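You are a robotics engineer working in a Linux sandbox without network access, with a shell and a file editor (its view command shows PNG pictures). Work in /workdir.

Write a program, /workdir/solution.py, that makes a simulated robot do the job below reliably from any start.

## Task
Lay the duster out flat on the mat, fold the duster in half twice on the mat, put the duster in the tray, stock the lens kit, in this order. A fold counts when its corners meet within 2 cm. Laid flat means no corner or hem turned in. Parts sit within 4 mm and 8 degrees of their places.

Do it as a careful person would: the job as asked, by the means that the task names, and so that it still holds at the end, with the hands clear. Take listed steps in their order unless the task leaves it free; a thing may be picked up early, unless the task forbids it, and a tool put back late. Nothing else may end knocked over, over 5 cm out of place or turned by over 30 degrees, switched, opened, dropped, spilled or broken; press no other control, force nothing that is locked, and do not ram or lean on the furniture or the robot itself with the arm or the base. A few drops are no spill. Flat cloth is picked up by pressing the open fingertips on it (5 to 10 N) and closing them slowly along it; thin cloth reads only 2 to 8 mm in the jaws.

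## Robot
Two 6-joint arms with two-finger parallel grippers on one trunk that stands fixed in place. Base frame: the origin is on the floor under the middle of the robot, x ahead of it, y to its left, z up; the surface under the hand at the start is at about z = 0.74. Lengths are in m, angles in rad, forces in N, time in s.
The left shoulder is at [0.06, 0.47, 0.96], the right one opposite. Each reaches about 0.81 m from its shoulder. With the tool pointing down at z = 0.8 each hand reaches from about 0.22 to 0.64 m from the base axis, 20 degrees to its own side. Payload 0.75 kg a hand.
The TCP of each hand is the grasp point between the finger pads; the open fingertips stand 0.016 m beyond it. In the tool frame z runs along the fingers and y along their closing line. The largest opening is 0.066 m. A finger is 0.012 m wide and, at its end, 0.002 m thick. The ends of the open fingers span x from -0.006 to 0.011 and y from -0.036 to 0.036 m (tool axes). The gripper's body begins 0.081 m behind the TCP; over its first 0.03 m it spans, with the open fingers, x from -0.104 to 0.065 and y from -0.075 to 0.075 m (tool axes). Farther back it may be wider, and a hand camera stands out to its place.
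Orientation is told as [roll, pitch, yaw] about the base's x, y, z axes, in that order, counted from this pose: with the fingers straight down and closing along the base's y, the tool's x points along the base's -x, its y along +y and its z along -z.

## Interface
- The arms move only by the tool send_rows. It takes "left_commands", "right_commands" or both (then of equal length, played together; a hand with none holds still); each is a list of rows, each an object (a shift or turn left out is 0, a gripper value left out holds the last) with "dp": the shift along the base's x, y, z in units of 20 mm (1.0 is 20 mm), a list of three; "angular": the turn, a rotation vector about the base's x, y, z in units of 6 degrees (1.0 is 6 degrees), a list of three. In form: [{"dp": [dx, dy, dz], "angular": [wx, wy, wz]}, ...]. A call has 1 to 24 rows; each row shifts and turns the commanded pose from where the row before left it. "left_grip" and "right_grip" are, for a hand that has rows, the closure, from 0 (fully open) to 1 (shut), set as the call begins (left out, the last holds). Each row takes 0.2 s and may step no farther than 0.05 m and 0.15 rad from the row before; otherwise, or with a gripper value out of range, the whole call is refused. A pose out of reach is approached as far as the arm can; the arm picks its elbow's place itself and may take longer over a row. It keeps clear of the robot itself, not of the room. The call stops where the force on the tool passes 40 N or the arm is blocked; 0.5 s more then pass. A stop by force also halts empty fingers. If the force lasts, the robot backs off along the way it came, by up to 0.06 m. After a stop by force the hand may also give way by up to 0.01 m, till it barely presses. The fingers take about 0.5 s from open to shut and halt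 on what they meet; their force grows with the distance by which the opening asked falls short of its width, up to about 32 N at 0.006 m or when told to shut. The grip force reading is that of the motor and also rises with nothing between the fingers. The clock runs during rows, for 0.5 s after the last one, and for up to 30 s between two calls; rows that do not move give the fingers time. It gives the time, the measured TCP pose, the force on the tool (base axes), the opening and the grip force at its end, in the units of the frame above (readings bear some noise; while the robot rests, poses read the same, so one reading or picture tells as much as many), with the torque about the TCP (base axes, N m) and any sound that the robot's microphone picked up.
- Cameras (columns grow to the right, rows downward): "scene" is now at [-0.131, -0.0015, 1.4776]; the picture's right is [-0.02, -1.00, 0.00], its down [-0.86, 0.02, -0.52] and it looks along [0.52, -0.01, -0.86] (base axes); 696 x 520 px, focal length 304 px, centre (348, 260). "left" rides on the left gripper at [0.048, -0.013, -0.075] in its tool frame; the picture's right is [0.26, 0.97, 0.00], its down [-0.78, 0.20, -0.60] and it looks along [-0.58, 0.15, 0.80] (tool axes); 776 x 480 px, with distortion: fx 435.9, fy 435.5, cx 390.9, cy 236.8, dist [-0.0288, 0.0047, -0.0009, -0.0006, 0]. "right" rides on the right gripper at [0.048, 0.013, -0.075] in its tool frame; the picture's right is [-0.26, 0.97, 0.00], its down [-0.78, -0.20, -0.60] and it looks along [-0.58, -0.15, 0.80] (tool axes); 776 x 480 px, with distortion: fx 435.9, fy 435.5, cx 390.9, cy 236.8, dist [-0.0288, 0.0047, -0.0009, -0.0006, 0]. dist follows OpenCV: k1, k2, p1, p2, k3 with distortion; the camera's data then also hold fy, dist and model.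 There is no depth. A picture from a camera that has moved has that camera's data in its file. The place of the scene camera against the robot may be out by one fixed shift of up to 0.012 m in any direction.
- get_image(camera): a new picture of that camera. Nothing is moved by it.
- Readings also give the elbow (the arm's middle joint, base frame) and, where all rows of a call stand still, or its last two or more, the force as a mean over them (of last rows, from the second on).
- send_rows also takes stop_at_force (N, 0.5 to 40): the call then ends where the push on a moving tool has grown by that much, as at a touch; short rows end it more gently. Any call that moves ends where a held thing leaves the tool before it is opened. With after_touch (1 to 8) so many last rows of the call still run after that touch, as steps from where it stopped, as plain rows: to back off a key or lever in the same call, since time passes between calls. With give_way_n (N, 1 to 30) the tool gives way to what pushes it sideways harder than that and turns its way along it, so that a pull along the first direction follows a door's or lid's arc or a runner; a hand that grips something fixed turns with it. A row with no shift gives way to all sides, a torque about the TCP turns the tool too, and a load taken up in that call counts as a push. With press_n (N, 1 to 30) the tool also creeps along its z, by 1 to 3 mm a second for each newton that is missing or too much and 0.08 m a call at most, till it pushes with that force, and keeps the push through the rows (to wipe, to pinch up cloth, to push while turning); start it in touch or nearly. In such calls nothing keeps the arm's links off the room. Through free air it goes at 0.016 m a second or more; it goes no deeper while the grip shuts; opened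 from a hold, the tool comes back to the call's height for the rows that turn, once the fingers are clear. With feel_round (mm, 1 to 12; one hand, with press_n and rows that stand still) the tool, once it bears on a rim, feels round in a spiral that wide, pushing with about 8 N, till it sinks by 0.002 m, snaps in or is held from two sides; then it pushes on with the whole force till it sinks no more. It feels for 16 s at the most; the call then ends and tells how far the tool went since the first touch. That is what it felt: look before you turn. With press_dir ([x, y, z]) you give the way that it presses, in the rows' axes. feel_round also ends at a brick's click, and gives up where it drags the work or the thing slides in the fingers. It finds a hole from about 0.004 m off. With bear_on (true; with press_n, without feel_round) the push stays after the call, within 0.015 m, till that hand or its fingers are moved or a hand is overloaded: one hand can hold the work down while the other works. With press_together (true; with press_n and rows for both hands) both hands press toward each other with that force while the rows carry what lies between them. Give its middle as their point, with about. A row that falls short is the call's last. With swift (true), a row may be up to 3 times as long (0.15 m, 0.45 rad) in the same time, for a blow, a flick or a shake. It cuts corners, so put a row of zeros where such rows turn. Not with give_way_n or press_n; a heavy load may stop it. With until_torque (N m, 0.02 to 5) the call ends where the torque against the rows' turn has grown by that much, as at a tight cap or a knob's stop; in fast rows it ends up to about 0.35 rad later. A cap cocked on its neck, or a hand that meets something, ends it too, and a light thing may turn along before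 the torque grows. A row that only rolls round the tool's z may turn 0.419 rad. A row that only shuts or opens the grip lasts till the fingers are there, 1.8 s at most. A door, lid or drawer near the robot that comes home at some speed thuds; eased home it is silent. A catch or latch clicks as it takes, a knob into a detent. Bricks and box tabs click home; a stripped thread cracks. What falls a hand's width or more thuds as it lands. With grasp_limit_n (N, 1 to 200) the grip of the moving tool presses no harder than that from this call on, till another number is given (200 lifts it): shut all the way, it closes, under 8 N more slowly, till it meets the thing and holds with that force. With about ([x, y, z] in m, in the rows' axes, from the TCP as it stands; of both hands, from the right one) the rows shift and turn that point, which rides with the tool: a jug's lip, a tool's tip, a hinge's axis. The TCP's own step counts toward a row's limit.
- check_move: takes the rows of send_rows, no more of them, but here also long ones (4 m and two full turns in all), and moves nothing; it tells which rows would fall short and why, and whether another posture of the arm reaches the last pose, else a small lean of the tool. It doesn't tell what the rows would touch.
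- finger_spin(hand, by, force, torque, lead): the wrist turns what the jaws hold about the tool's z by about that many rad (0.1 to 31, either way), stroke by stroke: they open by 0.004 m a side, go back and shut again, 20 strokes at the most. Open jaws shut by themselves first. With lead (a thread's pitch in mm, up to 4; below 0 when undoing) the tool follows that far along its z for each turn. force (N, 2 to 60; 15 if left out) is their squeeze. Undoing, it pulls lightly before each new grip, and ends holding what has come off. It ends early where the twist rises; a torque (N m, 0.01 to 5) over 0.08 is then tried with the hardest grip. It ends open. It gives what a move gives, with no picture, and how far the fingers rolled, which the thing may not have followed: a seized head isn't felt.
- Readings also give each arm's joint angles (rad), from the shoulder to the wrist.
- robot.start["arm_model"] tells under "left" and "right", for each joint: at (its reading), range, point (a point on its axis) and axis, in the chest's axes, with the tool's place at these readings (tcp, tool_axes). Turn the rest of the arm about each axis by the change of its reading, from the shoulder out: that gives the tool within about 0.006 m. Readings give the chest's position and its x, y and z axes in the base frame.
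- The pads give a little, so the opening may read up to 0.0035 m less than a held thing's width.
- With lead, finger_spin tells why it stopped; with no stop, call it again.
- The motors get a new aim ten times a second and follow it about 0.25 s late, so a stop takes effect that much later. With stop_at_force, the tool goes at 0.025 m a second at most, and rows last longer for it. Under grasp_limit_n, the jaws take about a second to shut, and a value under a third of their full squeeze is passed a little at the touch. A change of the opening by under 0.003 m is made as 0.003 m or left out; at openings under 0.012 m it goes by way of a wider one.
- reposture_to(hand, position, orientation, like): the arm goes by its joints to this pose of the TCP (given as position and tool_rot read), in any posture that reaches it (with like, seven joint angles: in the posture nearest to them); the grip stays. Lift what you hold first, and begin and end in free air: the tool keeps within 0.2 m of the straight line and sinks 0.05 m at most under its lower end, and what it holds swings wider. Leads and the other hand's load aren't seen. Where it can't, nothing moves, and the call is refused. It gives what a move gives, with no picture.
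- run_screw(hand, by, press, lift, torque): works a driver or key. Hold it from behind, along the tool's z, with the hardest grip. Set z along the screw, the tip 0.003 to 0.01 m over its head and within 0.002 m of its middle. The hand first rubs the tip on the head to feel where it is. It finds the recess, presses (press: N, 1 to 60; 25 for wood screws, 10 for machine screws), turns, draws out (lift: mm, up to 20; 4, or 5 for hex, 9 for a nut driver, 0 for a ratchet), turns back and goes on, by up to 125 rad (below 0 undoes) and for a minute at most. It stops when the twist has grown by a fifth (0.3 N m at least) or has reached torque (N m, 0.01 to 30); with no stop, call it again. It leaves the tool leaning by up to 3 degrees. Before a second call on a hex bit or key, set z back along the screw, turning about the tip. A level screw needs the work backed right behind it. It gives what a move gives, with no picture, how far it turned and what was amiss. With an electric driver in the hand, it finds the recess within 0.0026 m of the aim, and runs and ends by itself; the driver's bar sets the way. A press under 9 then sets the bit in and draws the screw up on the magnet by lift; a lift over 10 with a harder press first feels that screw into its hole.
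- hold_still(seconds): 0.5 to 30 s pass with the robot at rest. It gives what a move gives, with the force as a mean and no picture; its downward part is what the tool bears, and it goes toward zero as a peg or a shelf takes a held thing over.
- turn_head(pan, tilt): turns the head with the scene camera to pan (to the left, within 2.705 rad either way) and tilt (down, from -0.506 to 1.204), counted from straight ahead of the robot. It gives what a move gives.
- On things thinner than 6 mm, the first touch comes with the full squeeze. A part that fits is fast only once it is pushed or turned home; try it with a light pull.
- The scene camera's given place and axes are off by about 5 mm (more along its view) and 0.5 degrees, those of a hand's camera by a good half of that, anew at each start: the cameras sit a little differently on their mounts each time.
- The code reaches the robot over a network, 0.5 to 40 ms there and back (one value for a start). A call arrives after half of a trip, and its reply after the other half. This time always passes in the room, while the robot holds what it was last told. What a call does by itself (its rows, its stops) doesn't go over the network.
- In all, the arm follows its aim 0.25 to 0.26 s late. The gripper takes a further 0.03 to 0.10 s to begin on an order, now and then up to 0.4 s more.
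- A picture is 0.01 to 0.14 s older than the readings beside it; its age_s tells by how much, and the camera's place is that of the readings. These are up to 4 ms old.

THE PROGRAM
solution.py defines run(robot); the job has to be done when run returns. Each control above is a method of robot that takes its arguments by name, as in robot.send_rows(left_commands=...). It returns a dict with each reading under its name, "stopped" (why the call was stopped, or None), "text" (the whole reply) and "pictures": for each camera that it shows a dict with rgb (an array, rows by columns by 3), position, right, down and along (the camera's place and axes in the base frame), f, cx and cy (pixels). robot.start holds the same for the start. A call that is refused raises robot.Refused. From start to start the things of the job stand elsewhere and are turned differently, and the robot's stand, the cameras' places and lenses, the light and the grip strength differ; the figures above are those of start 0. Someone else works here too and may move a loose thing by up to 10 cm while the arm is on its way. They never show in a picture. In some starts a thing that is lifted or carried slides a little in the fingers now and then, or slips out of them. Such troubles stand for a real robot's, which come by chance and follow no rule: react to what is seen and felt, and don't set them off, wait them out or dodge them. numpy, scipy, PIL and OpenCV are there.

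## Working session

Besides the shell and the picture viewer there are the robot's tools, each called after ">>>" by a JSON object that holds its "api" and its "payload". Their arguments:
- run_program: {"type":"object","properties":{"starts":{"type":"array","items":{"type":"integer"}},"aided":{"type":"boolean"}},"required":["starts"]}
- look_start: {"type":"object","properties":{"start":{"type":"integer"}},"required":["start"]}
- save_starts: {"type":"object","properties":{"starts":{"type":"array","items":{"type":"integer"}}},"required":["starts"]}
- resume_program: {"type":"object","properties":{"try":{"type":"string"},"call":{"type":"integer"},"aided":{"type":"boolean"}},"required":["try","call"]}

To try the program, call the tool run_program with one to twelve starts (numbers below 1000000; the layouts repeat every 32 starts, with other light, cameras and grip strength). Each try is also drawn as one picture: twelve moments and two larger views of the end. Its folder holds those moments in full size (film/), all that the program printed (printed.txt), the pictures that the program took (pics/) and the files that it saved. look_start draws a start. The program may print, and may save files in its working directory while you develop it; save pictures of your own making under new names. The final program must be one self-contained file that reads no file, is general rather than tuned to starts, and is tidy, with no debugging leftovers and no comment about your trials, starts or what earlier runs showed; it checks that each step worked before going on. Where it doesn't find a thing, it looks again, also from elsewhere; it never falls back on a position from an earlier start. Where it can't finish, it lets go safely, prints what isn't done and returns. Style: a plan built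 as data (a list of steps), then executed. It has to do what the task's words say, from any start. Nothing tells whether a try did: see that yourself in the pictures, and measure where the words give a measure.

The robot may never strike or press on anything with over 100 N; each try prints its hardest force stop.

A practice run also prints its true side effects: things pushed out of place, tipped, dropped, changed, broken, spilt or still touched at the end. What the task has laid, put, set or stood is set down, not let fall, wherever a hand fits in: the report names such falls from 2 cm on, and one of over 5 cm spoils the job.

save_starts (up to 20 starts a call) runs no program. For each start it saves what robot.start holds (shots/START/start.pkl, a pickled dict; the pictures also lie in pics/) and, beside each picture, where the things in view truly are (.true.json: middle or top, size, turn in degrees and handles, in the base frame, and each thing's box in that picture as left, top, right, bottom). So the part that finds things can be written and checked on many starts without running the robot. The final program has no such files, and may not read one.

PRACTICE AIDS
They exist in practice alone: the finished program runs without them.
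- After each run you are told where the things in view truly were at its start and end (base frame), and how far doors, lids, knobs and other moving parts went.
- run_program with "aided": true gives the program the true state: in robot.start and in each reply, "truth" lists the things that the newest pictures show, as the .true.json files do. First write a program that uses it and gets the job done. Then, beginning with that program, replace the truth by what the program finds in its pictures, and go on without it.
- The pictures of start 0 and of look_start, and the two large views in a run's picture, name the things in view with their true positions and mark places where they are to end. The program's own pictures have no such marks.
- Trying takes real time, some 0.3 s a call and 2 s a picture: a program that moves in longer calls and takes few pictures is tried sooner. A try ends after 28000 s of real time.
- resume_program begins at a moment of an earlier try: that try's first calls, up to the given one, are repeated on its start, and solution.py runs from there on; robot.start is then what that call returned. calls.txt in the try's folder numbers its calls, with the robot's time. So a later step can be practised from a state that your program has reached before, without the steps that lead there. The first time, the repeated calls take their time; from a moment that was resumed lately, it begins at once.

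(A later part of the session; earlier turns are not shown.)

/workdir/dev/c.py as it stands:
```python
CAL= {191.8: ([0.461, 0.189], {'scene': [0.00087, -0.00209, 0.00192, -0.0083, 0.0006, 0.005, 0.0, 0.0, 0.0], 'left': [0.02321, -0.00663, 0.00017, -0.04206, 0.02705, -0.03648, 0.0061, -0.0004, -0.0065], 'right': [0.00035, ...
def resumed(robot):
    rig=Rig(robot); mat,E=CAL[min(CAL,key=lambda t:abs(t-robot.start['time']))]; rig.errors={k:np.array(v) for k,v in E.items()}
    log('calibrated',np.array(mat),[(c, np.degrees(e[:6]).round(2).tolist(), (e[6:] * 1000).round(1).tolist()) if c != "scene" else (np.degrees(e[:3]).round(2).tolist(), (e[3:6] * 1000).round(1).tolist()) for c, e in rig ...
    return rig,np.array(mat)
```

```bash
cd /workdir; cat src/50_spread.py
```

```text
# ---------------------------------------------------------------- spreading the duster

DIAGONAL = 0.355


def duster_outline(rig, mat, note=""):
    """The duster's outline on the table, as the scene camera sees it."""
    view = rig.look("scene")
    chart = view.from_above(mat, 0.33, 0.0015, TABLE + 0.002)
    mask = largest(opened(duster_mask(chart.rgb), 3))
    if mask.sum() < 500:
        raise Failed("the duster is not in sight")
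    outline = outline_of(chart, mask)
    vp(view, chart, f"{note} A={area_of(outline):.4f}", [tip.point for tip in tips_of(outline)])  #D
    return outline


def area_of(outline):
    return cv2.contourArea(outline.astype(np.float32))


def hanging_cloth(rig, camera, top):
    """A view, and the pixels in it of the cloth that hangs below top."""
    view = rig.look(camera)
    mask = yellower_than_walls(view.rgb)
    if camera == "scene":
        mask &= ~(yellower_than_walls(rig.backdrop) & (cv2.absdiff(view.rgb, rig.backdrop).max(2) < 30))
        frame = view.project([top + [0, y, z] for y, z in [(-0.27, 0.02), (0.27, 0.02), (0.27, -0.52), (-0.27, -0.52)]])
        mask &= cv2.fillConvexPoly(np.zeros(mask.shape), frame.round().astype(np.int32), 1) > 0
    return view, pixels_of(largest(opened(mask, 3)))


def upright(view, pixels, point, axis):
    """The places of pixels in the upright plane through a point that is square to the base's x (0) or y (1)."""
    rays = view.rays(pixels)
    return view.position + rays * (point[axis] - view.position[axis]) / rays[:, [axis]]


def hanging_shape(rig):
    """How far the duster hangs below the hands, and the area that it spans."""
    top = (rig.tips("left") + rig.tips("right")) / 2
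    view, pixels = hanging_cloth(rig, "scene", top)
    if len(pixels) < 50:
        return SIDE, 0.0
    points = upright(view, pixels, top, 0)
    area = area_of(cv2.convexHull(points[:, 1:].astype(np.float32)))
    save("s", view.rgb[0:360, 170:530], [view.project(c) - [170, 0] for c in own()], f"D={top[2] - points[:, 2].min():.3f} A={area:.3f} {[off_corner(rig.tips(h)) for h in HANDS]}"); log("HANG", top, own() - top, span(rig), [(rig.width(h), rig.state[h + "_grip_force"]) for h in HANDS])  #D
    return np.clip(top[2] - points[:, 2].min(), 0.15, 0.33), area


def hands_holding(rig):
    return [hand for hand in HANDS if holding(rig, hand)]


def near_edge(mat):
    return mat[0] - MAT_HALF[0] - 0.025


def in_the_open(mat, point):
    """Whether a place is clear of the tray and of the table's edge."""
    return point[1] > mat[1] - MAT_HALF[1] - 0.012 and point[0] > near_edge(mat) + 0.01


def take_an_end(rig, mat, outline):
    """Pinch any end of the duster, or else its middle, with the hand that gets there best."""
    options = [(tip.angle + Hold.across(tip).wrist(hand)[0] + 120 * rig.random.random(), hand, tip)
               for tip in tips_of(outline, bluntest=160) for hand in HANDS
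               if in_the_open(mat, tip.point - [0.015, 0.03]) and Hold.across(tip).wrist(hand)]
    if options:
        _, hand, tip = min(options, key=lambda option: option[0])
        pinch(rig, {hand: Hold.across(tip)})
        return
    middle = max(grid_round(outline.mean(0), [0.06, 0.06], [0.01, 0.01]),
                 key=lambda p: cv2.pointPolygonTest(outline.astype(np.float32), p.tolist(), True))
    for hand in HANDS:
        wrist = wrist_for(hand, middle, bearing(hand, middle), 20)
        if wrist:
            close_on(rig, {hand: middle}, {hand: wrist[1:]}, PINCH_OPENING)
            return
    raise Failed("the duster is out of reach")


def dangle(rig, mat, hand, roll):
    """Let the duster hang from one raised hand, leaving its jaws that far round from the top."""
    top = np.array([0.39, 0.08 if hand == "left" else np.clip(mat[1] - 0.2, -0.08, -0.04), 1.40])
    ahead, now = bearing(hand, top), rig.pose(hand)
    raised = tips_at(top, top[2], ahead - SIDE_OF[hand] * roll + 90 * (1 - rig.trail[hand]), 72, ahead)
    rig.move({hand: [np.r_[now[:2], max(now[2], 1.05), now[3:]], raised]})
    rig.stay([hand], rows=8)


def level_at(hand, point, back=0.0):
    """The pose with level fingers that point across the table, their tips that far short of a point."""
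    yaw = -90 * SIDE_OF[hand]
    return np.r_[point - (back + FINGERTIP) * at(towards(yaw), 0), yaw, 90 * towards(yaw)]


def lowest_of(points):
    return points[points[:, 2] < points[:, 2].min() + 0.003].mean(0)


def lean_of(points, tip, above):
    """How far the middle of the hanging cloth lies beside its tip, that far above it."""
    band = points[(np.abs(points[:, 2] - tip[2] - above) < 0.003) & (norm(points - tip, axis=1) < above + 0.04)]
    return np.clip((band.min(0) + band.max(0)) / 2 - tip, -0.012, 0.012) * [1, 1, 0] if len(band) else np.zeros(3)


def lowest_corner(rig, hand, top, above):
    """Where to take the cloth that hangs from top, that far above its lowest tip; None if it is not seen."""
    scene, frontal = hanging_cloth(rig, "scene", top)
    if len(frontal) < 100:
        return None
    tip, sights = lowest_of(upright(scene, frontal, top, 0)), []
    save("s", scene.rgb[0:360, 170:530], [scene.project(c) - [170, 0] for c in [tip, *own()[np.argsort(own()[:, 2])[:1]]]], f"D={top[2] - tip[2]:.3f} {[off_corner(top)]}")  #D
    for back, lower, aside in [(0.15, 0.05, 0.0), (0.09, 0.02, 0.03), (0.09, 0.02, -0.03)]:
        rig.move({hand: level_at(hand, at(tip + [aside, 0, 0], max(tip[2] - lower, 0.92)), back)}, grip={hand: FULL_OPENING})
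        view, pixels = hanging_cloth(rig, hand, top)
        if len(pixels) < 200:
            save("a", view.rgb, text="none")  #D
            return None
        tip = lowest_of(upright(view, pixels, tip, 1))
        save("a", view.rgb, [view.project(tip), view.project(own()[own()[:, 2].argmin()])] if len(own()) else [], f"{hand[0]} {off_corner(tip)}")  #D
        sights.append((view.position, unit(tip - view.position)))
        tip[1] = lowest_of(upright(scene, frontal, tip, 0))[1]
    (one, from_one), (two, from_two) = sights[1:]
    ranges, gap = np.linalg.lstsq(np.c_[from_one, -from_two], two - one, rcond=None)[:2]
    crossing = two + ranges[1] * from_two
    log("TIP", "scene", (own()[own()[:, 2].argmin()] - tip) * 1000, "hand", (own()[own()[:, 2].argmin()] - crossing) * 1000, np.sqrt(gap.sum()) * 1000, norm(frontal - scene.project(crossing), axis=1).min())  #D
    if gap.sum() < 0.005 ** 2 and norm(frontal - scene.project(crossing), axis=1).min() < 5 and norm(crossing - tip) < 0.07:
        tip = crossing
    sideways = upright(view, pixels, tip, 1)
    tip = lowest_of(sideways)
    return tip + above * UP + lean_of(sideways, tip, above) + lean_of(upright(scene, frontal, tip, 0), tip, above)


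def take_lowest_corner(rig, mat, holder):
    """Dangle the duster and take its lowest tip, which is a corner, with the other hand. True if both hold it."""
    taker = HANDS[holder == "left"]
    rig.trail[taker] = 1
    for roll, above in [(90, 0.02), (125, 0.025), (70, 0.03), (150, 0.035)]:
        dangle(rig, mat, holder, roll)
        if not holding(rig, holder):
            break
        spot = lowest_corner(rig, taker, rig.tips(holder), above)
        if spot is not None:
            rig.settle({taker: level_at(taker, spot, 0.05)}, 0.004)
            rig.move({taker: level_at(taker, spot, -0.014)}, step=0.015)
            rig.settle({taker: level_at(taker, spot, -0.014)}, 0.004)
            rig.stay([taker], grip={taker: 0}, grasp_limit_n=200)
            rig.stay([taker], rows=2)
            hp(rig, taker, "air"); log("AIR", taker, rig.width(taker), rig.state[taker + "_grip_force"], off_corner(rig.tips(taker)), (own()[off_corner(rig.tips(taker))[0]] - rig.tips(taker)) if len(own()) else None, span(rig))  #D
            if holding(rig, taker) and (rig.width(taker) > 0.001 or not holding(rig, holder)):
                return holding(rig, holder)
            rig.stay([taker], grip={taker: FULL_OPENING})
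            rig.move({taker: level_at(taker, spot, 0.2)})
    return False


def hand_over(rig, mat, holder):
    """Pass the duster on by its lowest corner, unless the hands then hold it by a whole diagonal."""
    if not take_lowest_corner(rig, mat, holder):
        if hands_holding(rig) == [holder]:
            rig.park([HANDS[holder == "left"]])
            put_down(rig, mat, holder)
    elif span(rig) < DIAGONAL:
        hold_abreast(rig, mat, 0.9 * span(rig))
        rig.stay([holder], grip={holder: FULL_OPENING})
        rig.shift({holder: np.array([0, 0.06 * SIDE_OF[holder], 0.04])})


def put_down(rig, mat, hand):
    """Lower the duster from one hand onto the middle of the mat."""
    place = np.array([mat[0] - 0.08, min(mat[1], 0.12) if hand == "right" else mat[1]])
    yaw = bearing(hand, place)
    rig.move({hand: [tips_at(place + [0.04, 0], 1.2, yaw, 30), tips_at(place, TABLE + 0.04, yaw, 15)]})
    let_go(rig, [hand], FULL_OPENING)


def abreast(rig, y, width, x, z, tilt, lean=None):
    """Poses for the hands on a line across the table, the right one at y."""
    places = {"left": (x, y + width), "right": (x, y)}
    return {hand: tips_at(p, z, -87 * SIDE_OF[hand] * rig.trail[hand], tilt, bearing(hand, p) if lean is None else lean)
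            for hand, p in places.items()}


def hold_abreast(rig, mat, width):
    hung = abreast(rig, min(mat[1] - 0.14, 0.06), width, mat[0] - 0.04, 1.17, 35)
    lift = np.r_[max(0, 0.88 - min(rig.pose(hand)[2] for hand in HANDS)) * UP, 0, 0, 0]
    rig.move({hand: [rig.pose(hand) + lift, hung[hand]] for hand in HANDS})
    rig.move(hung)


def right_reach(y, distance):
    """How far ahead a place at y is when it has that distance from the right shoulder."""
    return SHOULDER["right"][0] + np.sqrt(distance ** 2 - (y - SHOULDER["right"][1]) ** 2)


def lay(rig, y, width, depth, touch, ending):
    """Let the hanging cloth touch down at x = touch, and trail it towards the robot through the last stations.

    True if both hands still hold it.
    """
    touch = min(touch, right_reach(y, 0.755))
    log("LAY", width, depth, y, touch)  #D
    stations = [(touch, TABLE + depth + 0.04, 35), (touch - 0.06, TABLE + depth - 0.03, 35), *ending]
    for part in (stations[:1], stations[1:]):
        poses = [abreast(rig, y, width, *station) for station in part]
        rig.move({hand: [pose[hand] for pose in poses] for hand in HANDS}, step=0.025)
        if len(hands_holding(rig)) < 2:
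            return False
    return True


def take_next_corner(rig, mat, width, depth):
    """Lay down the triangle that hangs from a diagonal, and take its apex with the left hand."""
    y = np.clip(max(mat[1] - 0.15, 0.03), mat[1] - 0.18, mat[1] + 0.25 - width)
    near, rest = near_edge(mat) + 0.025, max(0.02, depth - 0.24)
    if not lay(rig, y, width, depth, near + min(depth, 0.24) + 0.08,
               [(near + 0.03, TABLE + rest + 0.03, 25), (near, TABLE + rest, 25)]):
        return
    set_down(rig, ["left"])
    rig.park(["left"])
    held, options = rig.tips("right")[:2], []
    for tip in tips_of(duster_outline(rig, mat, "laid")):
        hem = tip.point - held
        if hem[0] > 0.08 and norm(hem) > 0.22 and Hold.across(tip).wrist("left"):
            options.append((max(0, abs(norm(hem) - SIDE + 0.015) - 0.015) * 1000
                            + 0.5 * abs(tip.angle - 90) + 0.5 * heading(hem), tip))
    log("NEXT", [(cost, tip.point, norm(tip.point - held), tip.angle, off_corner(tip.point)) for cost, tip in options])  #D
    if options:
        pinch(rig, {"left": Hold.across(min(options, key=lambda option: option[0])[1])})
    else:
        set_down(rig, ["right"])


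def right_hem(mat):
    """The y at which the spread duster's right hem is clear of the tray and yet in reach."""
    return np.clip(-0.03, mat[1] - 0.188, mat[1] - 0.165)


def lay_over_edge(rig, mat, width, depth):
    """Trail the hanging cloth out till its held hem is past the table's edge, where it unfurls when let go."""
    edge = near_edge(mat)
    if not lay(rig, right_hem(mat) + 0.037, width, depth, edge + 0.40,
               [(edge + 0.03, TABLE + 0.08, 10), (edge - 0.035, TABLE + 0.06, 20, 180), (edge - 0.035, TABLE + 0.016, 30, 180)]):
        return
    rig.look("scene"); log("OVER", own())  #D
    rig.stay(HANDS, grip=dict.fromkeys(HANDS, 0.03))
    rig.shift({hand: np.array([0.04, 0, 0.08]) for hand in HANDS})


def hem_holds(mat, outline):
    """Holds at both ends of the cleanest hem that the hands can reach, in pleats that run along it; or None."""
    tips = [tip for tip in tips_of(outline, bluntest=135) if in_the_open(mat, tip.point)]
    options = []
    for left, right in permutations(tips, 2):
        hem = left.point - right.point
        outward = towards(heading(hem) - 90)
        outward *= np.sign((left.point - outline.mean(0)) @ outward)
        beyond = (outline - left.point) @ outward
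        if 0.22 < norm(hem) < 0.335 and -20 < heading(hem) < 130 and beyond.max() < 0.04 and beyond.min() < -0.1:
            sag = norm(outline - (left.point + right.point) / 2, axis=1).min()
            cost = 1000 * abs(norm(hem) - SIDE) + 0.5 * (abs(left.angle - 90) + abs(right.angle - 90)) + 500 * (beyond.max() + sag)
            options.append((cost + 0.1 * abs(heading(hem) - 90), {
                hand: Hold(Tip(tip.point, unit(outward + SIDE_OF[hand] * unit(hem)), 90), heading(hem),
                           -0.005 * outward - 0.02 * SIDE_OF[hand] * unit(hem)) for hand, tip in zip(HANDS, (left, right))}))
    log("HEMS", [(cost, [off_corner(hold.tip.point) for hold in holds.values()], [bool(hold.wrist(hand)) for hand, hold in holds.items()]) for cost, holds in options])  #D
    return next((holds for cost, holds in sorted(options, key=lambda option: option[0])
                 if cost < 120 and all(hold.wrist(hand) for hand, hold in holds.items())), None)


def far_corners(outline):
    """The left and the right end of a far hem that lies at its full length; or None."""
    options = []
    for left, right in permutations(tips_of(outline, bluntest=125), 2):
        hem = left.point - right.point
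        ahead = towards(heading(hem) - 90)
        if abs(norm(hem) - SIDE) < 0.028 and ahead[0] > 0.7 and np.max((outline - left.point) @ ahead) < 0.02:
            options.append((abs(norm(hem) - SIDE), [left.point, right.point]))
    return np.array(min(options, key=lambda option: option[0])[1]) if options else None


def lies_square(mat, outline):
    """Whether the cloth has its full width all the way from its far hem to the table's edge."""
    corners = far_corners(outline)
    if corners is None:
        return False
    along = unit(corners[0] - corners[1])
    on_table = outline[outline[:, 0] > near_edge(mat) + 0.015]
    across, behind = ((on_table - corners[1]) @ np.c_[along, towards(heading(along) + 90)]).T
    lengths = np.array([behind[np.abs(across - side) < 0.015].max(initial=0.01) for side in (0, norm(corners[0] - corners[1]))])
    ends = corners[::-1] + lengths[:, None] * towards(heading(along) + 90)
    fill = area_of(on_table) / (lengths.mean() * SIDE)
    log("SQUARE", norm(corners[0] - corners[1]), lengths, ends, fill)  #D
    return fill > 0.95 and all(end[0] < near_edge(mat) + 0.03 or length > SIDE - 0.012 for end, length in zip(ends, lengths))


def draw_onto_mat(rig, mat):
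    """Pull the duster onto the mat by its far corners: by both as far as the right hand reaches, then by turns."""
    far = mat[0] - MAT_HALF[0] + SIDE + 0.008
    goals = np.array([[far, right_hem(mat) + SIDE], [far, right_hem(mat)]])
    for _ in range(12):
        rig.park()
        corners = far_corners(duster_outline(rig, mat, "draw"))
        log("DRAW", corners is not None and goals - corners)  #D
        if corners is None or np.max(goals[:, 0] - corners[:, 0]) < 0.018:
            return
        along, lags = unit(corners[0] - corners[1]), goals - corners
        starts = corners + 0.015 * (towards(heading(along) + 90) - np.outer([1, -1], along))
        share = share_in_reach("right", starts[1], lags[1])
        if share * lags[:, 0].min() > 0.025:
            strokes = {hand: (start, start + share * lag) for hand, start, lag in zip(HANDS, starts, lags)}
        else:
            last = np.argmax(lags[:, 0])
            outward = 1 - 2 * last
            shift = np.array([min(lags[last, 0], np.ptp(lags[:, 0]) + 0.025), outward * np.clip(outward * lags[last, 1], 0.002, 0.01)])
            share, hand = max((share_in_reach(hand, starts[last], shift), hand) for hand in HANDS)
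            if share * shift[0] < 0.012:
                return
            strokes = {hand: (starts[last], starts[last] + share * shift)}
        log("STROKES", strokes)  #D
        drag(rig, strokes)


@dataclass
class Sheet:
    """The four-sided figure that an outline follows; corners run far left, far right, near right, near left."""
    corners: np.ndarray
    gaps: np.ndarray
    waviness: float

    @classmethod
    def of(cls, outline):
        box = cv2.boxPoints(cv2.minAreaRect(outline.astype(np.float32))).astype(float)
        box = box[np.argsort(-wrap(heading((box - box.mean(0)).T) + 90))]
        corners = np.roll(box, -np.argmax(box @ [1, 1]), 0)
        for tolerance in (0.015, 0.005):
            lines = []
            for start, end in zip(corners, np.roll(corners, -1, 0)):
                along = unit(end - start)
                s, d = ((outline - start) @ np.c_[along, along[::-1] * [-1, 1]]).T
                near = (np.abs(d) < tolerance) & (s > 0.012) & (s < norm(end - start) - 0.012)
                slope, offset = np.polyfit(s[near], d[near], 1) if near.sum() > 15 else (0, 0)
                normal = along[::-1] * [-1, 1] - slope * along
                lines.append(np.r_[normal, normal @ start + offset])
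            lines = np.array(lines)
            corners = np.array([np.linalg.solve(lines[[i - 1, i], :2], lines[[i - 1, i], 2]) for i in range(4)])
        return cls(corners, np.array([norm(outline - corner, axis=1).min() for corner in corners]),
                   np.abs(outline @ lines[:, :2].T - lines[:, 2]).min(1).max())

    @property
    def sides(self):
        return norm(np.roll(self.corners, -1, 0) - self.corners, axis=1)


def sheet_seen(rig, mat, note=""):
    rig.park()
    sheet = Sheet.of(duster_outline(rig, mat, note))
    log("SHEET", note, sheet.corners, sheet.sides, sheet.gaps, sheet.waviness, [off_corner(c) for c in sheet.corners])  #D
    return sheet


def has_shape(sheet, mat, width, depth, leeway):
    """Whether the sheet is a plain rectangle of that size on the mat."""
    return (np.all(np.abs(sheet.sides - [width, depth] * 2) < leeway) and max(sheet.gaps.max(), sheet.waviness) < 0.016
            and np.all(np.abs(sheet.corners - mat) < MAT_HALF + 0.021))


def lies_flat(rig, mat):
    return has_shape(sheet_seen(rig, mat, "flat?"), mat, SIDE, SIDE, 0.014)


def work_in_the_air(rig, mat):
    """Open out the duster between both hands, and go on as its shape allows."""
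    diagonal = span(rig) > DIAGONAL
    width = span(rig) + 0.008
    hold_abreast(rig, mat, width)
    if not diagonal:
        stretch(rig, 0.275)
        width = max(width, span(rig) + 0.008)
    depth, area = hanging_shape(rig)
    if len(hands_holding(rig)) < 2:
        return
    if diagonal:
        take_next_corner(rig, mat, width, depth)
    elif area > 0.066 and depth > 0.25:
        lay_over_edge(rig, mat, width, depth)
    else:
        let_go(rig, [HANDS[rig.random.integers(2)]], FULL_OPENING)


def duster_found(rig, mat):
    """The outline of the duster on the table; if it is not there, it may cling to a shut hand."""
    for hand in HANDS:
        try:
            return duster_outline(rig, mat, "free")
        except Failed:
            put_down(rig, mat, hand)
            rig.park()
    return duster_outline(rig, mat)


def spread(rig, mat):
    """Pass the duster from corner to corner till it hangs open, trail it out, and draw it onto the mat."""
    retakes, drawn = 0, False
    for _ in range(70):
        hands = hands_holding(rig)
        log("ROUND", rig.state["time"], _calls[0], hands, retakes)  #D
        idle = [hand for hand in HANDS if hand not in hands]
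        if hands and idle and rig.width(idle[0]) < 0.01:
            rig.stay(idle, grip={idle[0]: FULL_OPENING})
        rig.park(idle)
        if len(hands) == 2:
            work_in_the_air(rig, mat)
            drawn = False
        elif hands:
            hand_over(rig, mat, hands[0])
            retakes = 0
        else:
            outline = duster_found(rig, mat)
            if not drawn and lies_square(mat, outline):
                draw_onto_mat(rig, mat)
                drawn = True
                if lies_flat(rig, mat):
                    return
            elif area_of(outline) > 0.03 and retakes < 3 and (holds := hem_holds(mat, outline)):
                pinch(rig, holds)
                retakes += 1
            else:
                take_an_end(rig, mat, outline)
    raise Failed("the duster would not lie flat")
```

```bash
cd /workdir; cat src/20_pictures.py src/25_fitting.py src/85_tray.py src/90_plan.py; cat dev/w12.py; ls dev; cat /tmp/c.py | head -20
```

```text
# ---------------------------------------------------------------- pictures

@dataclass
class View:
    """A picture with its camera; the columns of axes are right, down and along."""
    rgb: np.ndarray
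    position: np.ndarray
    axes: np.ndarray
    lens: np.ndarray
    distortion: np.ndarray

    @classmethod
    def of(cls, picture):
        lens = [[picture["f"], 0, picture["cx"] - 0.5],
                [0, picture.get("fy", picture["f"]), picture["cy"] - 0.5], [0, 0, 1]]
        return cls(np.ascontiguousarray(picture["rgb"]), np.array(picture["position"], float),
                   np.column_stack([picture["right"], picture["down"], picture["along"]]),
                   np.array(lens, float), np.array(picture.get("dist", np.zeros(5)), float))

    def moved(self, twist, pivot):
        rotation = turn(twist[:3])
        return View(self.rgb, pivot + twist[3:] + rotation @ (self.position - pivot),
                    rotation @ self.axes, self.lens, self.distortion)

    def in_frame(self, origin, axes):
        return View(self.rgb, (self.position - origin) @ axes, axes.T @ self.axes, self.lens, self.distortion)

    def project(self, points):
        local = (np.asarray(points, float) - self.position) @ self.axes
        depth = np.maximum(local[..., 2], 1e-4)
        x, y = local[..., 0] / depth, local[..., 1] / depth
        k1, k2, p1, p2, k3 = self.distortion
        r2 = np.minimum(x * x + y * y, 3)
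        gain = 1 + r2 * (k1 + r2 * (k2 + r2 * k3))
        x, y = (x * gain + 2 * p1 * x * y + p2 * (r2 + 2 * x * x),
                y * gain + 2 * p2 * x * y + p1 * (r2 + 2 * y * y))
        return np.stack([x, y], -1) * self.lens.diagonal()[:2] + self.lens[:2, 2]

    def rays(self, pixels):
        pixels = np.asarray(pixels, float)
        flat = cv2.undistortPoints(pixels.reshape(-1, 1, 2), self.lens, self.distortion)
        return flat.reshape(pixels.shape) @ self.axes[:, :2].T + self.axes[:, 2]

    def on_plane(self, pixels, z=TABLE):
        rays = self.rays(pixels)
        return self.position + rays * (z - self.position[2]) / rays[..., 2:]

    def from_above(self, centre, half, cell, z=TABLE):
        """The plane at height z round centre, as a map with +x up and +y to the left."""
        steps = half - (np.arange(round(2 * half / cell)) + 0.5) * cell
        grid = np.stack(np.broadcast_arrays(centre[0] + steps[:, None], centre[1] + steps, z), -1)
        pixels = np.clip(self.project(grid), -1e4, 1e4).astype(np.float32)
        return Map(cv2.remap(self.rgb, pixels[..., 0], pixels[..., 1], cv2.INTER_CUBIC),
                   np.asarray(centre[:2]) + half - cell / 2, cell)


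@dataclass
class Map:
    rgb: np.ndarray
    origin: np.ndarray
    cell: float

    def places(self, pixels):
        return self.origin - np.asarray(pixels)[..., ::-1] * self.cell

    def pixels(self, places):
        return ((self.origin - np.asarray(places)[..., :2]) / self.cell)[..., ::-1]


def channels(rgb):
    return cv2.split(cv2.GaussianBlur(rgb, (0, 0), 0.8).astype(np.float32) + 1)


def grown(mask, size):
    return cv2.dilate(mask.astype(np.uint8), np.ones((size, size))) > 0


def opened(mask, size):
    return cv2.morphologyEx(mask.astype(np.uint8), cv2.MORPH_OPEN, np.ones((size, size))) > 0


def largest(mask):
    count, labels, stats, _ = cv2.connectedComponentsWithStats(mask.astype(np.uint8))
    return labels == 1 + np.argmax(stats[1:, 4]) if count > 1 else mask


def pixels_of(mask):
    return np.argwhere(mask)[:, ::-1].astype(float)


def sample(mask, pixels):
    """The mask's values at these pixels; False outside the picture."""
    columns, rows = np.moveaxis(np.clip(np.round(pixels), -1, mask.shape[::-1]).astype(int) + 1, -1, 0)
    return np.pad(mask, 1)[rows, columns]


def duster_mask(rgb):
    r, g, b = channels(rgb)
    return (r - b > 0.30 * r) & (r > g) & (g > 0.62 * r) & (g - b > 0.2 * r) & (r > 50)


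def yellower_than_walls(rgb):
    """The duster against the room, whose walls take on the camera's colour cast."""
    r, g, b = channels(rgb)
    yellow = (g - b) / (g + b + 20)
    warm = (r > 0.98 * g) & (g > 0.62 * r)
    return warm & (yellow > np.percentile(yellow[warm & (g > 45)], 35) + 0.12)


@dataclass
class Tip:
    """A convex corner of the cloth's outline."""
    point: np.ndarray
    outward: np.ndarray
    angle: float


def outline_of(chart, mask, spacing=0.002):
    """The mask's outer border as evenly spaced places."""
    contours, _ = cv2.findContours(mask.astype(np.uint8), cv2.RETR_EXTERNAL, cv2.CHAIN_APPROX_NONE)
    border = chart.places(max(contours, key=len)[:, 0])
    border = gaussian_filter1d(border, 1.5, axis=0, mode="wrap")
    border = np.vstack([border, border[:1]])
    along = np.r_[0, np.cumsum(norm(np.diff(border, axis=0), axis=1))]
    even = np.arange(0, along[-1], spacing)
    return np.column_stack([np.interp(even, along, coordinate) for coordinate in border.T])


def tips_of(outline, arm=13, bluntest=140):
    """The corners of an outline, each measured between the points arm steps before and after it."""
    before, after = np.roll(outline, arm, 0) - outline, np.roll(outline, -arm, 0) - outline
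    sense = np.sign(cv2.contourArea(outline.astype(np.float32), oriented=True))
    angles = sense * (heading(before.T) - heading(after.T)) % 360
    sharpest = minimum_filter1d(angles, arm + 1, mode="wrap")
    return [Tip(outline[i], -unit(unit(before[i]) + unit(after[i])), angles[i])
            for i in np.flatnonzero((angles == sharpest) & (angles < bluntest))]


def mat_mask(rgb):
    r, g, b = channels(rgb)
    return largest(opened((b > 1.08 * g) & (b > 1.3 * r) & (b > 50), 3))


def mat_border(rgb):
    """Pixels where the mat meets the bare table."""
    r, g, b = channels(rgb)
    mat = mat_mask(rgb)
    bare = opened((g > 1.03 * b) & (g > 0.97 * r) & (g > 60), 5)
    border = mat & grown(~mat, 3) & grown(bare, 9) & ~grown(duster_mask(rgb), 17)
    pixels = pixels_of(border)
    return pixels[::max(1, len(pixels) // 150)]


def off_border(view, pixels, mat):
    """How far, in pixels, seen points are from the mat's outline."""
    points = view.on_plane(pixels)
    gap = np.max(np.abs(points[:, :2] - mat) - MAT_HALF, axis=1)
    sight = points - view.position
    return gap * view.lens[0, 0] * -sight[:, 2] / np.sum(sight ** 2, axis=1)


# ---------------------------------------------------------------- fitting shapes to pictures

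def log_colours(view, blur=0.8):
    return np.log(cv2.GaussianBlur(view.rgb.astype(np.float32), (0, 0), blur) + 12)


def read_at(picture, view, points):
    """The picture's values where it shows these points; not a number outside it."""
    pixels = np.clip(view.project(points), -1e4, 1e4).astype(np.float32).reshape(len(points), -1, 2)
    values = cv2.remap(picture, pixels[..., 0], pixels[..., 1], cv2.INTER_LINEAR, borderValue=[np.nan] * 4)
    return values.reshape(points.shape[:-1] + picture.shape[2:])


def grid_round(centre, half, step):
    lines = [middle + np.arange(-reach, reach + pace / 2, pace) for middle, reach, pace in zip(centre, half, step)]
    return np.stack(np.meshgrid(*lines), -1).reshape(-1, len(centre))


def fit(score, guess, spread, blurs):
    """The values near a guess that score best, and their score.

    Ever closer swarms of values are tried; score also takes the width of the edges that it is to look for.
    """
    random = np.random.default_rng(0)
    middle, scatter = np.zeros(len(guess)), np.eye(len(guess))
    for blur in np.geomspace(*blurs, 14):
        tries = random.multivariate_normal(middle, scatter, 300)
        scores = score(guess + tries * spread, blur) - 0.004 * np.sum(tries ** 2, axis=1)
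        best = tries[np.argsort(-scores)[:40]]
        scatter = 0.3 * scatter + 0.7 * (best - middle).T @ (best - middle) / len(best)
        middle = best.mean(0)
    found = guess + middle * spread
    return found, score(found[None], blurs[1])[0]


FINGER_EDGES = [((0.0146, 0.045, -0.0135), (0.0075, 0.0353, 0.0165), (1, 0, 0.6)),
                ((0.0075, 0.0333, 0.0165), (-0.0023, 0.0333, 0.0165), (0, -1, 0)),
                ((-0.0023, 0.0333, 0.0165), (-0.0076, 0.0333, -0.0135), (0, -1, 0))]


def camera_offset(views):
    """How far a hand's camera sits from its given place, by the open fingers in views in the tool's frame."""
    light = np.max([log_colours(view).mean(2) for view in views], axis=0)
    points = np.vstack([np.linspace(start, end, 13)[1:-1] for start, end, _ in FINGER_EDGES])
    outward = np.repeat([way for _, _, way in FINGER_EDGES], 11, axis=0)
    points, outward = (np.vstack([one, one * [1, -1, 1]]) for one in (points, outward))

    def score(offsets, blur):
        outside, inside = (read_at(light, views[0], points - offsets[:, None] + way * blur * outward) for way in (1, -1))
        return np.nan_to_num((outside - inside) / (np.abs(outside - inside) + 0.3)).mean(1)

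    return fit(score, np.zeros(3), np.full(3, 0.004), (0.003, 0.0003))[0]


# ---------------------------------------------------------------- putting the duster in the tray

BAY, BAY_HALF = np.array([-0.140, 0.0]), 0.103
INTO_BAY = [(-0.08, 0.04, 0.805, 95), (-0.04, -0.008, 0.80, 120), (0.02, -0.036, 0.79, 135), (0.061, -0.053, 0.757, 135)]


def rack_seen(rig, mat):
    for again in (False, True):
        rack = take_stock(rig, mat, [], again)[0]
        if rack is not None:
            return rack
    raise Failed("the tray was not found")


def put_in_tray(rig, mat):
    """Draw the folded duster over the tray's rim by the corner where its creases meet, which binds all layers."""
    rack = rack_seen(rig, mat)
    sheet = sheet_seen(rig, mat, "twice")
    inward = unit(sheet.corners[0] - sheet.corners[2])
    reach = wrist_for("right", sheet.corners[2] + 0.025 * inward, heading(inward), 0)
    if reach is None:
        raise Failed("the duster is out of reach")
    wrists = {"right": reach[1:]}
    for depth in (0.016, 0.02, 0.024):
        corner = corner_in(look_closely(rig, {"right": sheet.corners[2]}, wrists)["right"], sheet.corners[2], -inward)
        touch_down(rig, {"right": corner + depth * inward}, wrists, FOLD_OPENING, (0.004, 0.004))
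        if not shut_on(rig, RIGHT):
            break
    require_hold(rig, RIGHT)
    log("TAKEN", gaps())  #D
    start = rig.tips("right")[:2]
    poses = [tips_at(start - 0.007 * inward, 0.785, *reach[1:]), tips_at(start - [0.02, 0.05], 0.80, reach[1] + 20)]
    poses += [tips_at(placed(BAY + [[x, y]], rack)[0, 0], z, rack[3] + yaw) for x, y, z, yaw in INTO_BAY]
    rig.move({"right": poses}, step=0.015)
    rig.move({"right": poses[-1]})
    let_go(rig, RIGHT, 0.02)


def lies_in_tray(rig, mat):
    rack = rack_seen(rig, mat)
    middle = placed(BAY[None], rack)[0, 0, :2]
    outline = duster_outline(rig, middle, "in tray?")
    offsets = (outline - middle) @ np.c_[towards(rack[3]), towards(rack[3] + 90)]
    log("INTRAY", np.abs(offsets).max(0), area_of(outline), gaps())  #D
    return np.abs(offsets).max() < BAY_HALF + 0.02 and 0.018 < area_of(outline) < 0.031


# ---------------------------------------------------------------- the job

@dataclass
class Step:
    """A step of the job; check tells whether it has worked, and begun is the step to go back to if it is spoilt."""
    name: str
    act: callable
    check: callable
    begun: int


def make_plan():
    plan = [Step("lay the duster out flat", spread, lies_flat, 0),
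            Step("fold the duster once", fold_once, lies_doubled, 0),
            Step("fold the duster again", fold_twice, lies_quartered, 0),
            Step("put the duster in the tray", put_in_tray, lies_in_tray, 0)]
    for part in KIT:
        plan.append(Step(f"stock the {part.name}", partial(stock, part=part), partial(is_stocked, part=part), len(plan)))
    return plan


def succeeds(rig, action, mat):
    try:
        return action(rig, mat) not in (False,)
    except (Failed, rig.robot.Refused) as trouble:
        print(trouble)
        log("TROUBLE", _calls[0], str(trouble)[:300])  #D
        return False


def execute(rig, mat, plan):
    """Work through the plan; returns the steps that are not done."""
    index, setbacks = 0, 0
    while index < len(plan) and setbacks < 6:
        step = plan[index]
        log("STEP", step.name, rig.state["time"], _calls[0])  #D
        if succeeds(rig, step.act, mat) and succeeds(rig, step.check, mat):
            log("DONE", step.name, rig.state["time"], _calls[0], gaps())  #D
            if index + 1 == STOP_AFTER: return []  #D
            if index + 1 == CYCLE: index = -1  #D
            index += 1
            continue
        log("FAILED", step.name, rig.state["time"], _calls[0], gaps())  #D
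        setbacks += 1
        if setbacks > SETBACKS: return plan[index:]  #D
        if index > step.begun and (hands_holding(rig) or not succeeds(rig, plan[index - 1].check, mat)):
            index = step.begun
    return plan[index:]


def run(robot):
    rig = Rig(robot)
    mat = survey(rig)
    log("CAL", mat.tolist(), {k: v.round(5).tolist() for k, v in rig.errors.items()}); pickle.dump((mat, rig.errors), open("cal.pkl", "wb"))  #D
    for step in execute(rig, mat, make_plan()):
        print("not done:", step.name)
MAXCALLS[0]=200
def rel(c0): return ((own()-c0)*1000).round().astype(int).tolist()
def run(robot):
    rig,mat=resumed(robot); rig.look('scene'); c0=own(); log('R C0',c0)
    sheet = sheet_seen(rig, mat, "once"); along = heading_across(sheet); across = towards(along)
    right, deeper = wrist_at_right(sheet.corners[1:3].mean(0) + 0.005 * across, along, 32)
    wrists = {"left": (along - 180, 30), "right": right}
    borders = side_spots(rig, sheet, wrists)
    hem, ledge = bare_lower_hem(rig, borders["left"], across, wrists["left"]); log('R ledge',ledge,rel(c0))
    rig.move({"left": viewpoint(hem + 0.04 * across, TABLE + 0.03, along - 180, 40)})
    take_border(rig, "right", borders["right"] - 0.008 * across, -across, wrists["right"], 0.005 + deeper); log('R right',rel(c0))
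    take_border(rig, "left", hem, across, (along-180,17), min(0.65*ledge,0.007)); log('R left',rel(c0))
    end = np.array([mat[0] - 0.13, rig.tips("right")[1]])
    trail_down(rig, 90, end, towards(180), 0.2, {"left": (-180, -25), "right": (right[0] - along, 35)}, 8)
    sh=sheet_seen(rig,mat,'end'); log('R end',own(),gaps()); closeups(rig,mat); c0=own(); c=sh.corners
    for p,d in [(c[1]+[-0.025,0.012],[-0.01,0]),(c[1]+[-0.035,0.012],[0.01,0]),(c[0]+[-0.03,-0.03],[0.008,0]),(c[1]+[-0.025,0.012],[0,-0.01])]:
        drag(rig,{'left':(p,p+d)}); sheet_seen(rig,mat,'drag'); log('R drag',p,d,rel(c0)); c0=own()
air.py
c.py
cal.py
e1.py
e2.py
e3.py
e4.py
e5.py
e6.py
e7.py
e8.py
f1.py
f2.py
grid.py
grips.py
hang.py
job1.py
k1.py
k2.py
l.sh
lays.py
lib0.py
lib1.py
lib2.py
lib3.py
m.py
mont.py
off.py
pick.py
r.sh
seg.py
slide.py
sq.py
t1.py
tri.py
vis1.py
w1.py
w10.py
w11.py
w12.py
w2.py
w3.py
w4.py
w5.py
w6.py
w7.py
w8.py
w9.py
x.sh
x1.py
x2.py
x3.py
x4.py
x5.py
x6.py
x7.py
xl.py
y0.py
y1.py
y2.py
y3.py
y4.py
y5.py
y6.py
y7.py
z1.py
z2.py
z3.py
z4.py
z5.py
z6.py
z7.py
z8.py
def resumed(robot):
    rig=Rig(robot); mat=np.array([0.46645629933241806, 0.09126368291984929]); rig.errors={k:np.array(v) for k,v in {'scene': [0.00263995958184324, -0.007408170176319364, 0.0008782633266319933, 0.003492149363556919, 0.002367164043390365, 0.005892594726975959, 8.18691178031624e-22, -2.8082802929317747e-22, 2.1142436664753627e-22], 'left': [0.027506550707934542, -0.006221666653090199, 0.004480379582964125, -0.04807049708085793, 0.012561621177217463, 0.002795828385187973, 0.002612679914074571, 0.0008974206602561909, -0.0015608044884888581], 'right': [0.022187408927191912, -0.009498170331449509, 0.006240306970363047, -0.04410941981370115, -0.03270841018417722, 0.023547027355916305, -0.0008174801182477609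, -0.0002228565201766125, 0.0022413754462437185]}.items()}
    pickle.dump((mat,rig.errors),open('cal.pkl','wb')); return rig,mat
```

```bash
cd /workdir; for f in w3 w4 w5 w6 w7 w8 w9 w10 w11; do echo "== $f"; cut -c1-210 dev/$f.py | head -14; done; ls runs | tail -50 | tr '\n' ' '
```

```text
== w3
MAXCALLS[0]=120
V=dict(end_yaw=90,end_tilt=35)
def rel(c0): return ((own()-c0)*1000).round().astype(int).tolist()
def bigpic(rig,h,text):
    v=rig.look(h); im=v.rgb.copy(); _dots(v,own(),im,(255,0,0)); save('c',im,text=text); dump('view',(v.rgb,v.position,v.axes,v.lens,v.distortion,own(),rig.tips(h))); return v
def clamp_corner(rig,hand,sheet,index,depth):
    point=sheet.corners[index]
    inward=unit(sum(unit(sheet.corners[(index+step)%4]-point) for step in (-1,1)))
    wrists={hand:(heading(inward),25)}
    corner=corner_in(look_closely(rig,{hand:point},wrists)[hand],point,-inward)
    touch_down(rig,{hand:corner+depth*inward},wrists,0.062,0.002)
    shut_on(rig,[hand]); return corner
def pair(left,right,z,yaw,tilt):
    return {h:tips_at(p,z,-SIDE_OF[h]*yaw,tilt,-SIDE_OF[h]*90) for h,p in zip(HANDS,(left,right))}
== w4
MAXCALLS[0]=120
def rel(c0): return ((own()-c0)*1000).round().astype(int).tolist()
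def bigpic(rig,h,text):
    v=rig.look(h); im=v.rgb.copy(); _dots(v,own(),im,(255,0,0)); save('c',im,text=text); return v
def pair(left,right,z,yaw,tilt):
    return {h:tips_at(p,z,-SIDE_OF[h]*yaw,tilt,-SIDE_OF[h]*90) for h,p in zip(HANDS,(left,right))}
def go(rig,stations,step=0.02): rig.move({h:[s[h] for s in stations] for h in HANDS},step=step)
def run(robot):
    rig,mat=resumed(robot); sheet=sheet_seen(rig,mat,'once'); log('R C0',own()); c0=own()
    W={'left':(-90,33),'right':(90,33)}; idx={'left':3,'right':2}; w=0.036; out=0.006
    views=look_closely(rig,{h:sheet.corners[idx[h]] for h in HANDS},W)
    C={h:corner_in(views[h],sheet.corners[idx[h]],np.array([-1.,SIDE_OF[h]])) for h in HANDS}
    touch_down(rig,{h:C[h]+[w/2-out,-SIDE_OF[h]*0.016] for h in HANDS},W,w,0.002)
    for h in HANDS: bigpic(rig,h,'down')
== w5
MAXCALLS[0]=120
def rel(c0): return ((own()-c0)*1000).round().astype(int).tolist()
def trial(rig,x,y0,roll,force,w,d,tilt):
    h='left'; W=(0,np.hypot(tilt,roll),heading([tilt,-roll])); name=f'r{roll} f{force} w{w} d{d} t{tilt}'
    b=border_in(look_closely(rig,{h:np.array([x,y0])},{h:(0,10)})[h],np.array([x,y0]),towards(90))
    touch_down(rig,{h:b+[0,w/2-d]},{h:W},w,0.002); P=dict(PRESS,press_n=force)
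    rig.stay([h],rows=3,**P); hp(rig,h,name); c0=own(); log('R',name,'roll',roll_of(rig,h),rig.tips(h),rig.force(h))
    rig.shift({h:np.array([0,-(w/2-0.004),0])},rows=4,grip={h:0},grasp_limit_n=30,**P); rig.stay([h],**P); hp(rig,h,'shut'); log('R shut',rel(c0),rig.width(h),roll_of(rig,h),rig.tips(h))
    rig.shift({h:0.03*UP},grasp_limit_n=200); hp(rig,h,'lift'); log('R lift',rel(c0),rig.width(h))
    rig.shift({h:np.array([0,0.012,-0.02])}); rig.stay([h],grip={h:0.04}); rig.shift({h:0.03*UP}); hp(rig,h,'free'); log('R free',rel(c0))
def run(robot):
    rig,mat=resumed(robot); sheet=sheet_seen(rig,mat,'once'); log('R C0',own()); y0=sheet.corners[[0,3],1].mean()
    trial(rig,0.32,y0,6,10,0.032,0.024,0)
    trial(rig,0.55,y0,3,16,0.032,0.024,0)
== w6
MAXCALLS[0]=120
def rel(c0): return ((own()-c0)*1000).round().astype(int).tolist()
def trial(rig,sheet,depth,w,tilt,force):
    h='left'; point=sheet.corners[3]; inward=unit(sum(unit(sheet.corners[i]-point) for i in (0,2))); W={h:(heading(inward),tilt)}; name=f'd{depth} w{w} t{tilt} f{force}'
    corner=corner_in(look_closely(rig,{h:point},W)[h],point,-inward)
    touch_down(rig,{h:corner+depth*inward},W,w,0.002); press_level(rig,[h]); P=dict(PRESS,press_n=force)
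    hp(rig,h,name); c0=own(); log('R',name,c0,'roll',roll_of(rig,h),rig.tips(h),rig.force(h))
    rig.stay([h],grip={h:0},grasp_limit_n=30,**P); rig.stay([h],**P); hp(rig,h,'shut'); log('R shut',rel(c0),rig.width(h),roll_of(rig,h),rig.tips(h))
    rig.shift({h:at(0.01*inward,0.03)},grasp_limit_n=200); hp(rig,h,'lift'); log('R lift',rel(c0),rig.width(h))
    rig.shift({h:at(-0.012*inward,-0.02)}); rig.stay([h],grip={h:0.05}); rig.shift({h:0.03*UP}); hp(rig,h,'free'); log('R free',rel(c0))
def run(robot):
    rig,mat=resumed(robot); sheet=sheet_seen(rig,mat,'once'); log('R C0',own())
    trial(rig,sheet,0.018,0.048,-5,10)
    trial(rig,sheet,0.014,0.04,-5,10)
== w7
MAXCALLS[0]=120
V=dict(end_yaw=90,end_tilt=35,a=0.028,b=0.022,h=0.012,roll=0,opening=0.04,away=(0.02,0.005,0.012))
def rel(c0): return ((own()-c0)*1000).round().astype(int).tolist()
def bigpic(rig,h,text):
    v=rig.look(h); im=v.rgb.copy(); _dots(v,own(),im,(255,0,0)); save('c',im,text=text); dump('view',(v.rgb,v.position,v.axes,v.lens,v.distortion,own(),rig.tips(h))); return v
def clamp_corner(rig,hand,sheet,index,depth,tilt,opening):
    point=sheet.corners[index]
    inward=unit(sum(unit(sheet.corners[(index+step)%4]-point) for step in (-1,1)))
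    wrists={hand:(heading(inward),tilt)}
    corner=corner_in(look_closely(rig,{hand:point},wrists)[hand],point,-inward)
    touch_down(rig,{hand:corner+depth*inward},wrists,opening,0.002); press_level(rig,[hand])
    shut_on(rig,[hand]); return corner
def pair(left,right,z,yaw,tilt,roll=0):
    return {h:leant(tips_at(p,z,-SIDE_OF[h]*yaw,tilt,-SIDE_OF[h]*90),np.array([roll,0])) for h,p in zip(HANDS,(left,right))}
== w8
MAXCALLS[0]=200
def rel(c0): return ((own()-c0)*1000).round().astype(int)[:,:2].tolist()
def trial(rig,hand,p,wrist,err,hard,opening=0.056):
    yaw,tilt=wrist
    pose=leant(tips_at(p,TABLE+0.012,yaw,tilt),err*towards(yaw+90))
    rig.move({hand:[pose+np.r_[0.02*UP,0,0,0],pose]},step=0.02,grip={hand:opening}); rig.settle({hand:pose},0.002)
    r0=roll_of(rig,hand)
    rig.stay([hand],rows=6,press_n=hard,press_dir=[0,0,-1]); r1=roll_of(rig,hand); z1=rig.tips(hand)[2]; f1=rig.force(hand)[2]; t1=rig.state[hand+'_wrist_torque']; p1=rig.tips(hand)
    rig.look('scene'); c0=own()
    rig.stay([hand],grip={hand:0.016},grasp_limit_n=200,rows=3,**PRESS); r2=roll_of(rig,hand)
    hp(rig,hand,f'{err} {hard}'); rig.look('scene')
    log('R',err,hard,'roll',np.round([r0,r1,r2],1),'z',round(z1,4),'F',f1,rig.force(hand)[2],t1,'w',rig.width(hand),'drift',((rig.tips(hand)-p1)*1000).round(1),'moved',rel(c0))
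    rig.stay([hand],grip={hand:opening},rows=2,**PRESS)
    rig.shift({hand:0.03*UP}); rig.look('scene'); log('R   back',rel(c0))
== w9
MAXCALLS[0]=200
def land(rig,hand,p,wrist,err,opening=0.056):
    yaw,tilt=wrist
    pose=leant(tips_at(p,TABLE+0.012,yaw,tilt),err*towards(yaw+90))
    rig.move({hand:[pose+np.r_[0.02*UP,0,0,0],pose]},step=0.02,grip={hand:opening}); rig.settle({hand:pose},0.002)
def st(rig,hand,p0):
    T=np.array(rig.state[hand+'_wrist_torque']); F=rig.force(hand); y=at(towards(rig.pose(hand)[3]),0); p,a=rig.tool(hand)
    Tt=T-np.cross(lowest_edge(a),F)
    return f"roll {roll_of(rig,hand):.2f} z {rig.tips(hand)[2]:.4f} F {F.tolist()} T {T@y:.2f} Tt {Tt@y:.2f} arm {Tt@y/max(F[2],1)*1000:.0f} d {((rig.tips(hand)[:2]-p0)*1000).round(1).tolist()} {rig.pose(hand)[
def run(robot):
    rig,mat=resumed(robot); h='left'
    p=np.array([0.437,0.10]); W=(-90,25); still=np.zeros(3)
    rig.move({'left':tips_at(p,0.83,*W)})
    for err,g,n in [(3,2,15),(-3,2,15),(3,6,20),(-3,6,20)]:
== w10
MAXCALLS[0]=200
def rel(c0): return ((own()-c0)*1000).round().astype(int).tolist()
def run(robot):
    rig,mat=resumed(robot); rig.look('scene'); c0=own(); log('R C0',c0)
    for x,y,d in [(0.55,0.05,-0.008),(0.32,0.05,-0.008)]:
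        drag(rig,{'left':(np.array([x,y]),np.array([x,y+d]))}); rig.look('scene'); log('R drag',x,y,d,rel(c0))
    sheet = sheet_seen(rig, mat, "once"); along = heading_across(sheet); across = towards(along)
    right, deeper = wrist_at_right(sheet.corners[1:3].mean(0) + 0.005 * across, along, 32)
    wrists = {"left": (along - 180, 30), "right": right}
    borders = side_spots(rig, sheet, wrists); c0=own()
    v=rig.look('left'); save('c',v.rgb)
    rig.move({"left": viewpoint(borders["left"] + 0.04 * across, TABLE + 0.03, along - 180, 40)})
    take_border(rig, "right", borders["right"] - 0.008 * across, -across, wrists["right"], 0.005 + deeper); log('R right',rel(c0))
    take_border(rig, "left", borders["left"] + 0.004 * across, across, wrists["left"], 0.0045); log('R left',rel(c0))
== w11
MAXCALLS[0]=200
def rel(c0): return ((own()-c0)*1000).round().astype(int).tolist()
def run(robot):
    rig,mat=resumed(robot); rig.look('scene'); c0=own(); log('R C0',c0); h='left'
    rig.move({'left':tips_at((0.437,0.13),0.83,-90,20)})
    for y,tilt,n in [(0.131,12,27),(0.128,3,18)]:
        touch_down(rig,{h:np.array([0.437,y])},{h:(-90,tilt)},0.036,(0.003,0.003)); press_level(rig,[h]); rig.look('scene'); c0=own()
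        rig.stay([h],rows=4,press_n=n,press_dir=[0,0,-1],bear_on=True); hp(rig,h,'pre')
        rig.stay([h],grip={h:0.012},grasp_limit_n=200,rows=3,press_n=n,press_dir=[0,0,-1]); hp(rig,h,f'{n}'); rig.look('scene'); log('R',n,rig.force(h),rig.width(h),rel(c0))
        rig.stay([h],grip={h:0.04},rows=2,**PRESS); hp(rig,h,'open'); rig.shift({h:0.03*UP}); rig.look('scene'); log('R   back',rel(c0))
070_start6 070_start8 071_start0 071_start1 071_start12 071_start13 071_start14 071_start2 071_start3 071_start30 071_start4 071_start5 071_start6 071_start8 072_start0 072_start1 072_start12 072_start14 072_start2 072_start3 072_start30 072_start4 072_start5 072_start6 072_start8 072_start9 073_start3 074_start3 075_start3 076_start3 077_start3 078_start3 079_start3 080_start3 081_start3 082_start3 083_start35 083_start37 083_start39 083_start40 083_start41 083_start42 083_start43 083_start44 083_start45 083_start47 083_start48 083_start62 084_start3 085_start3 
```

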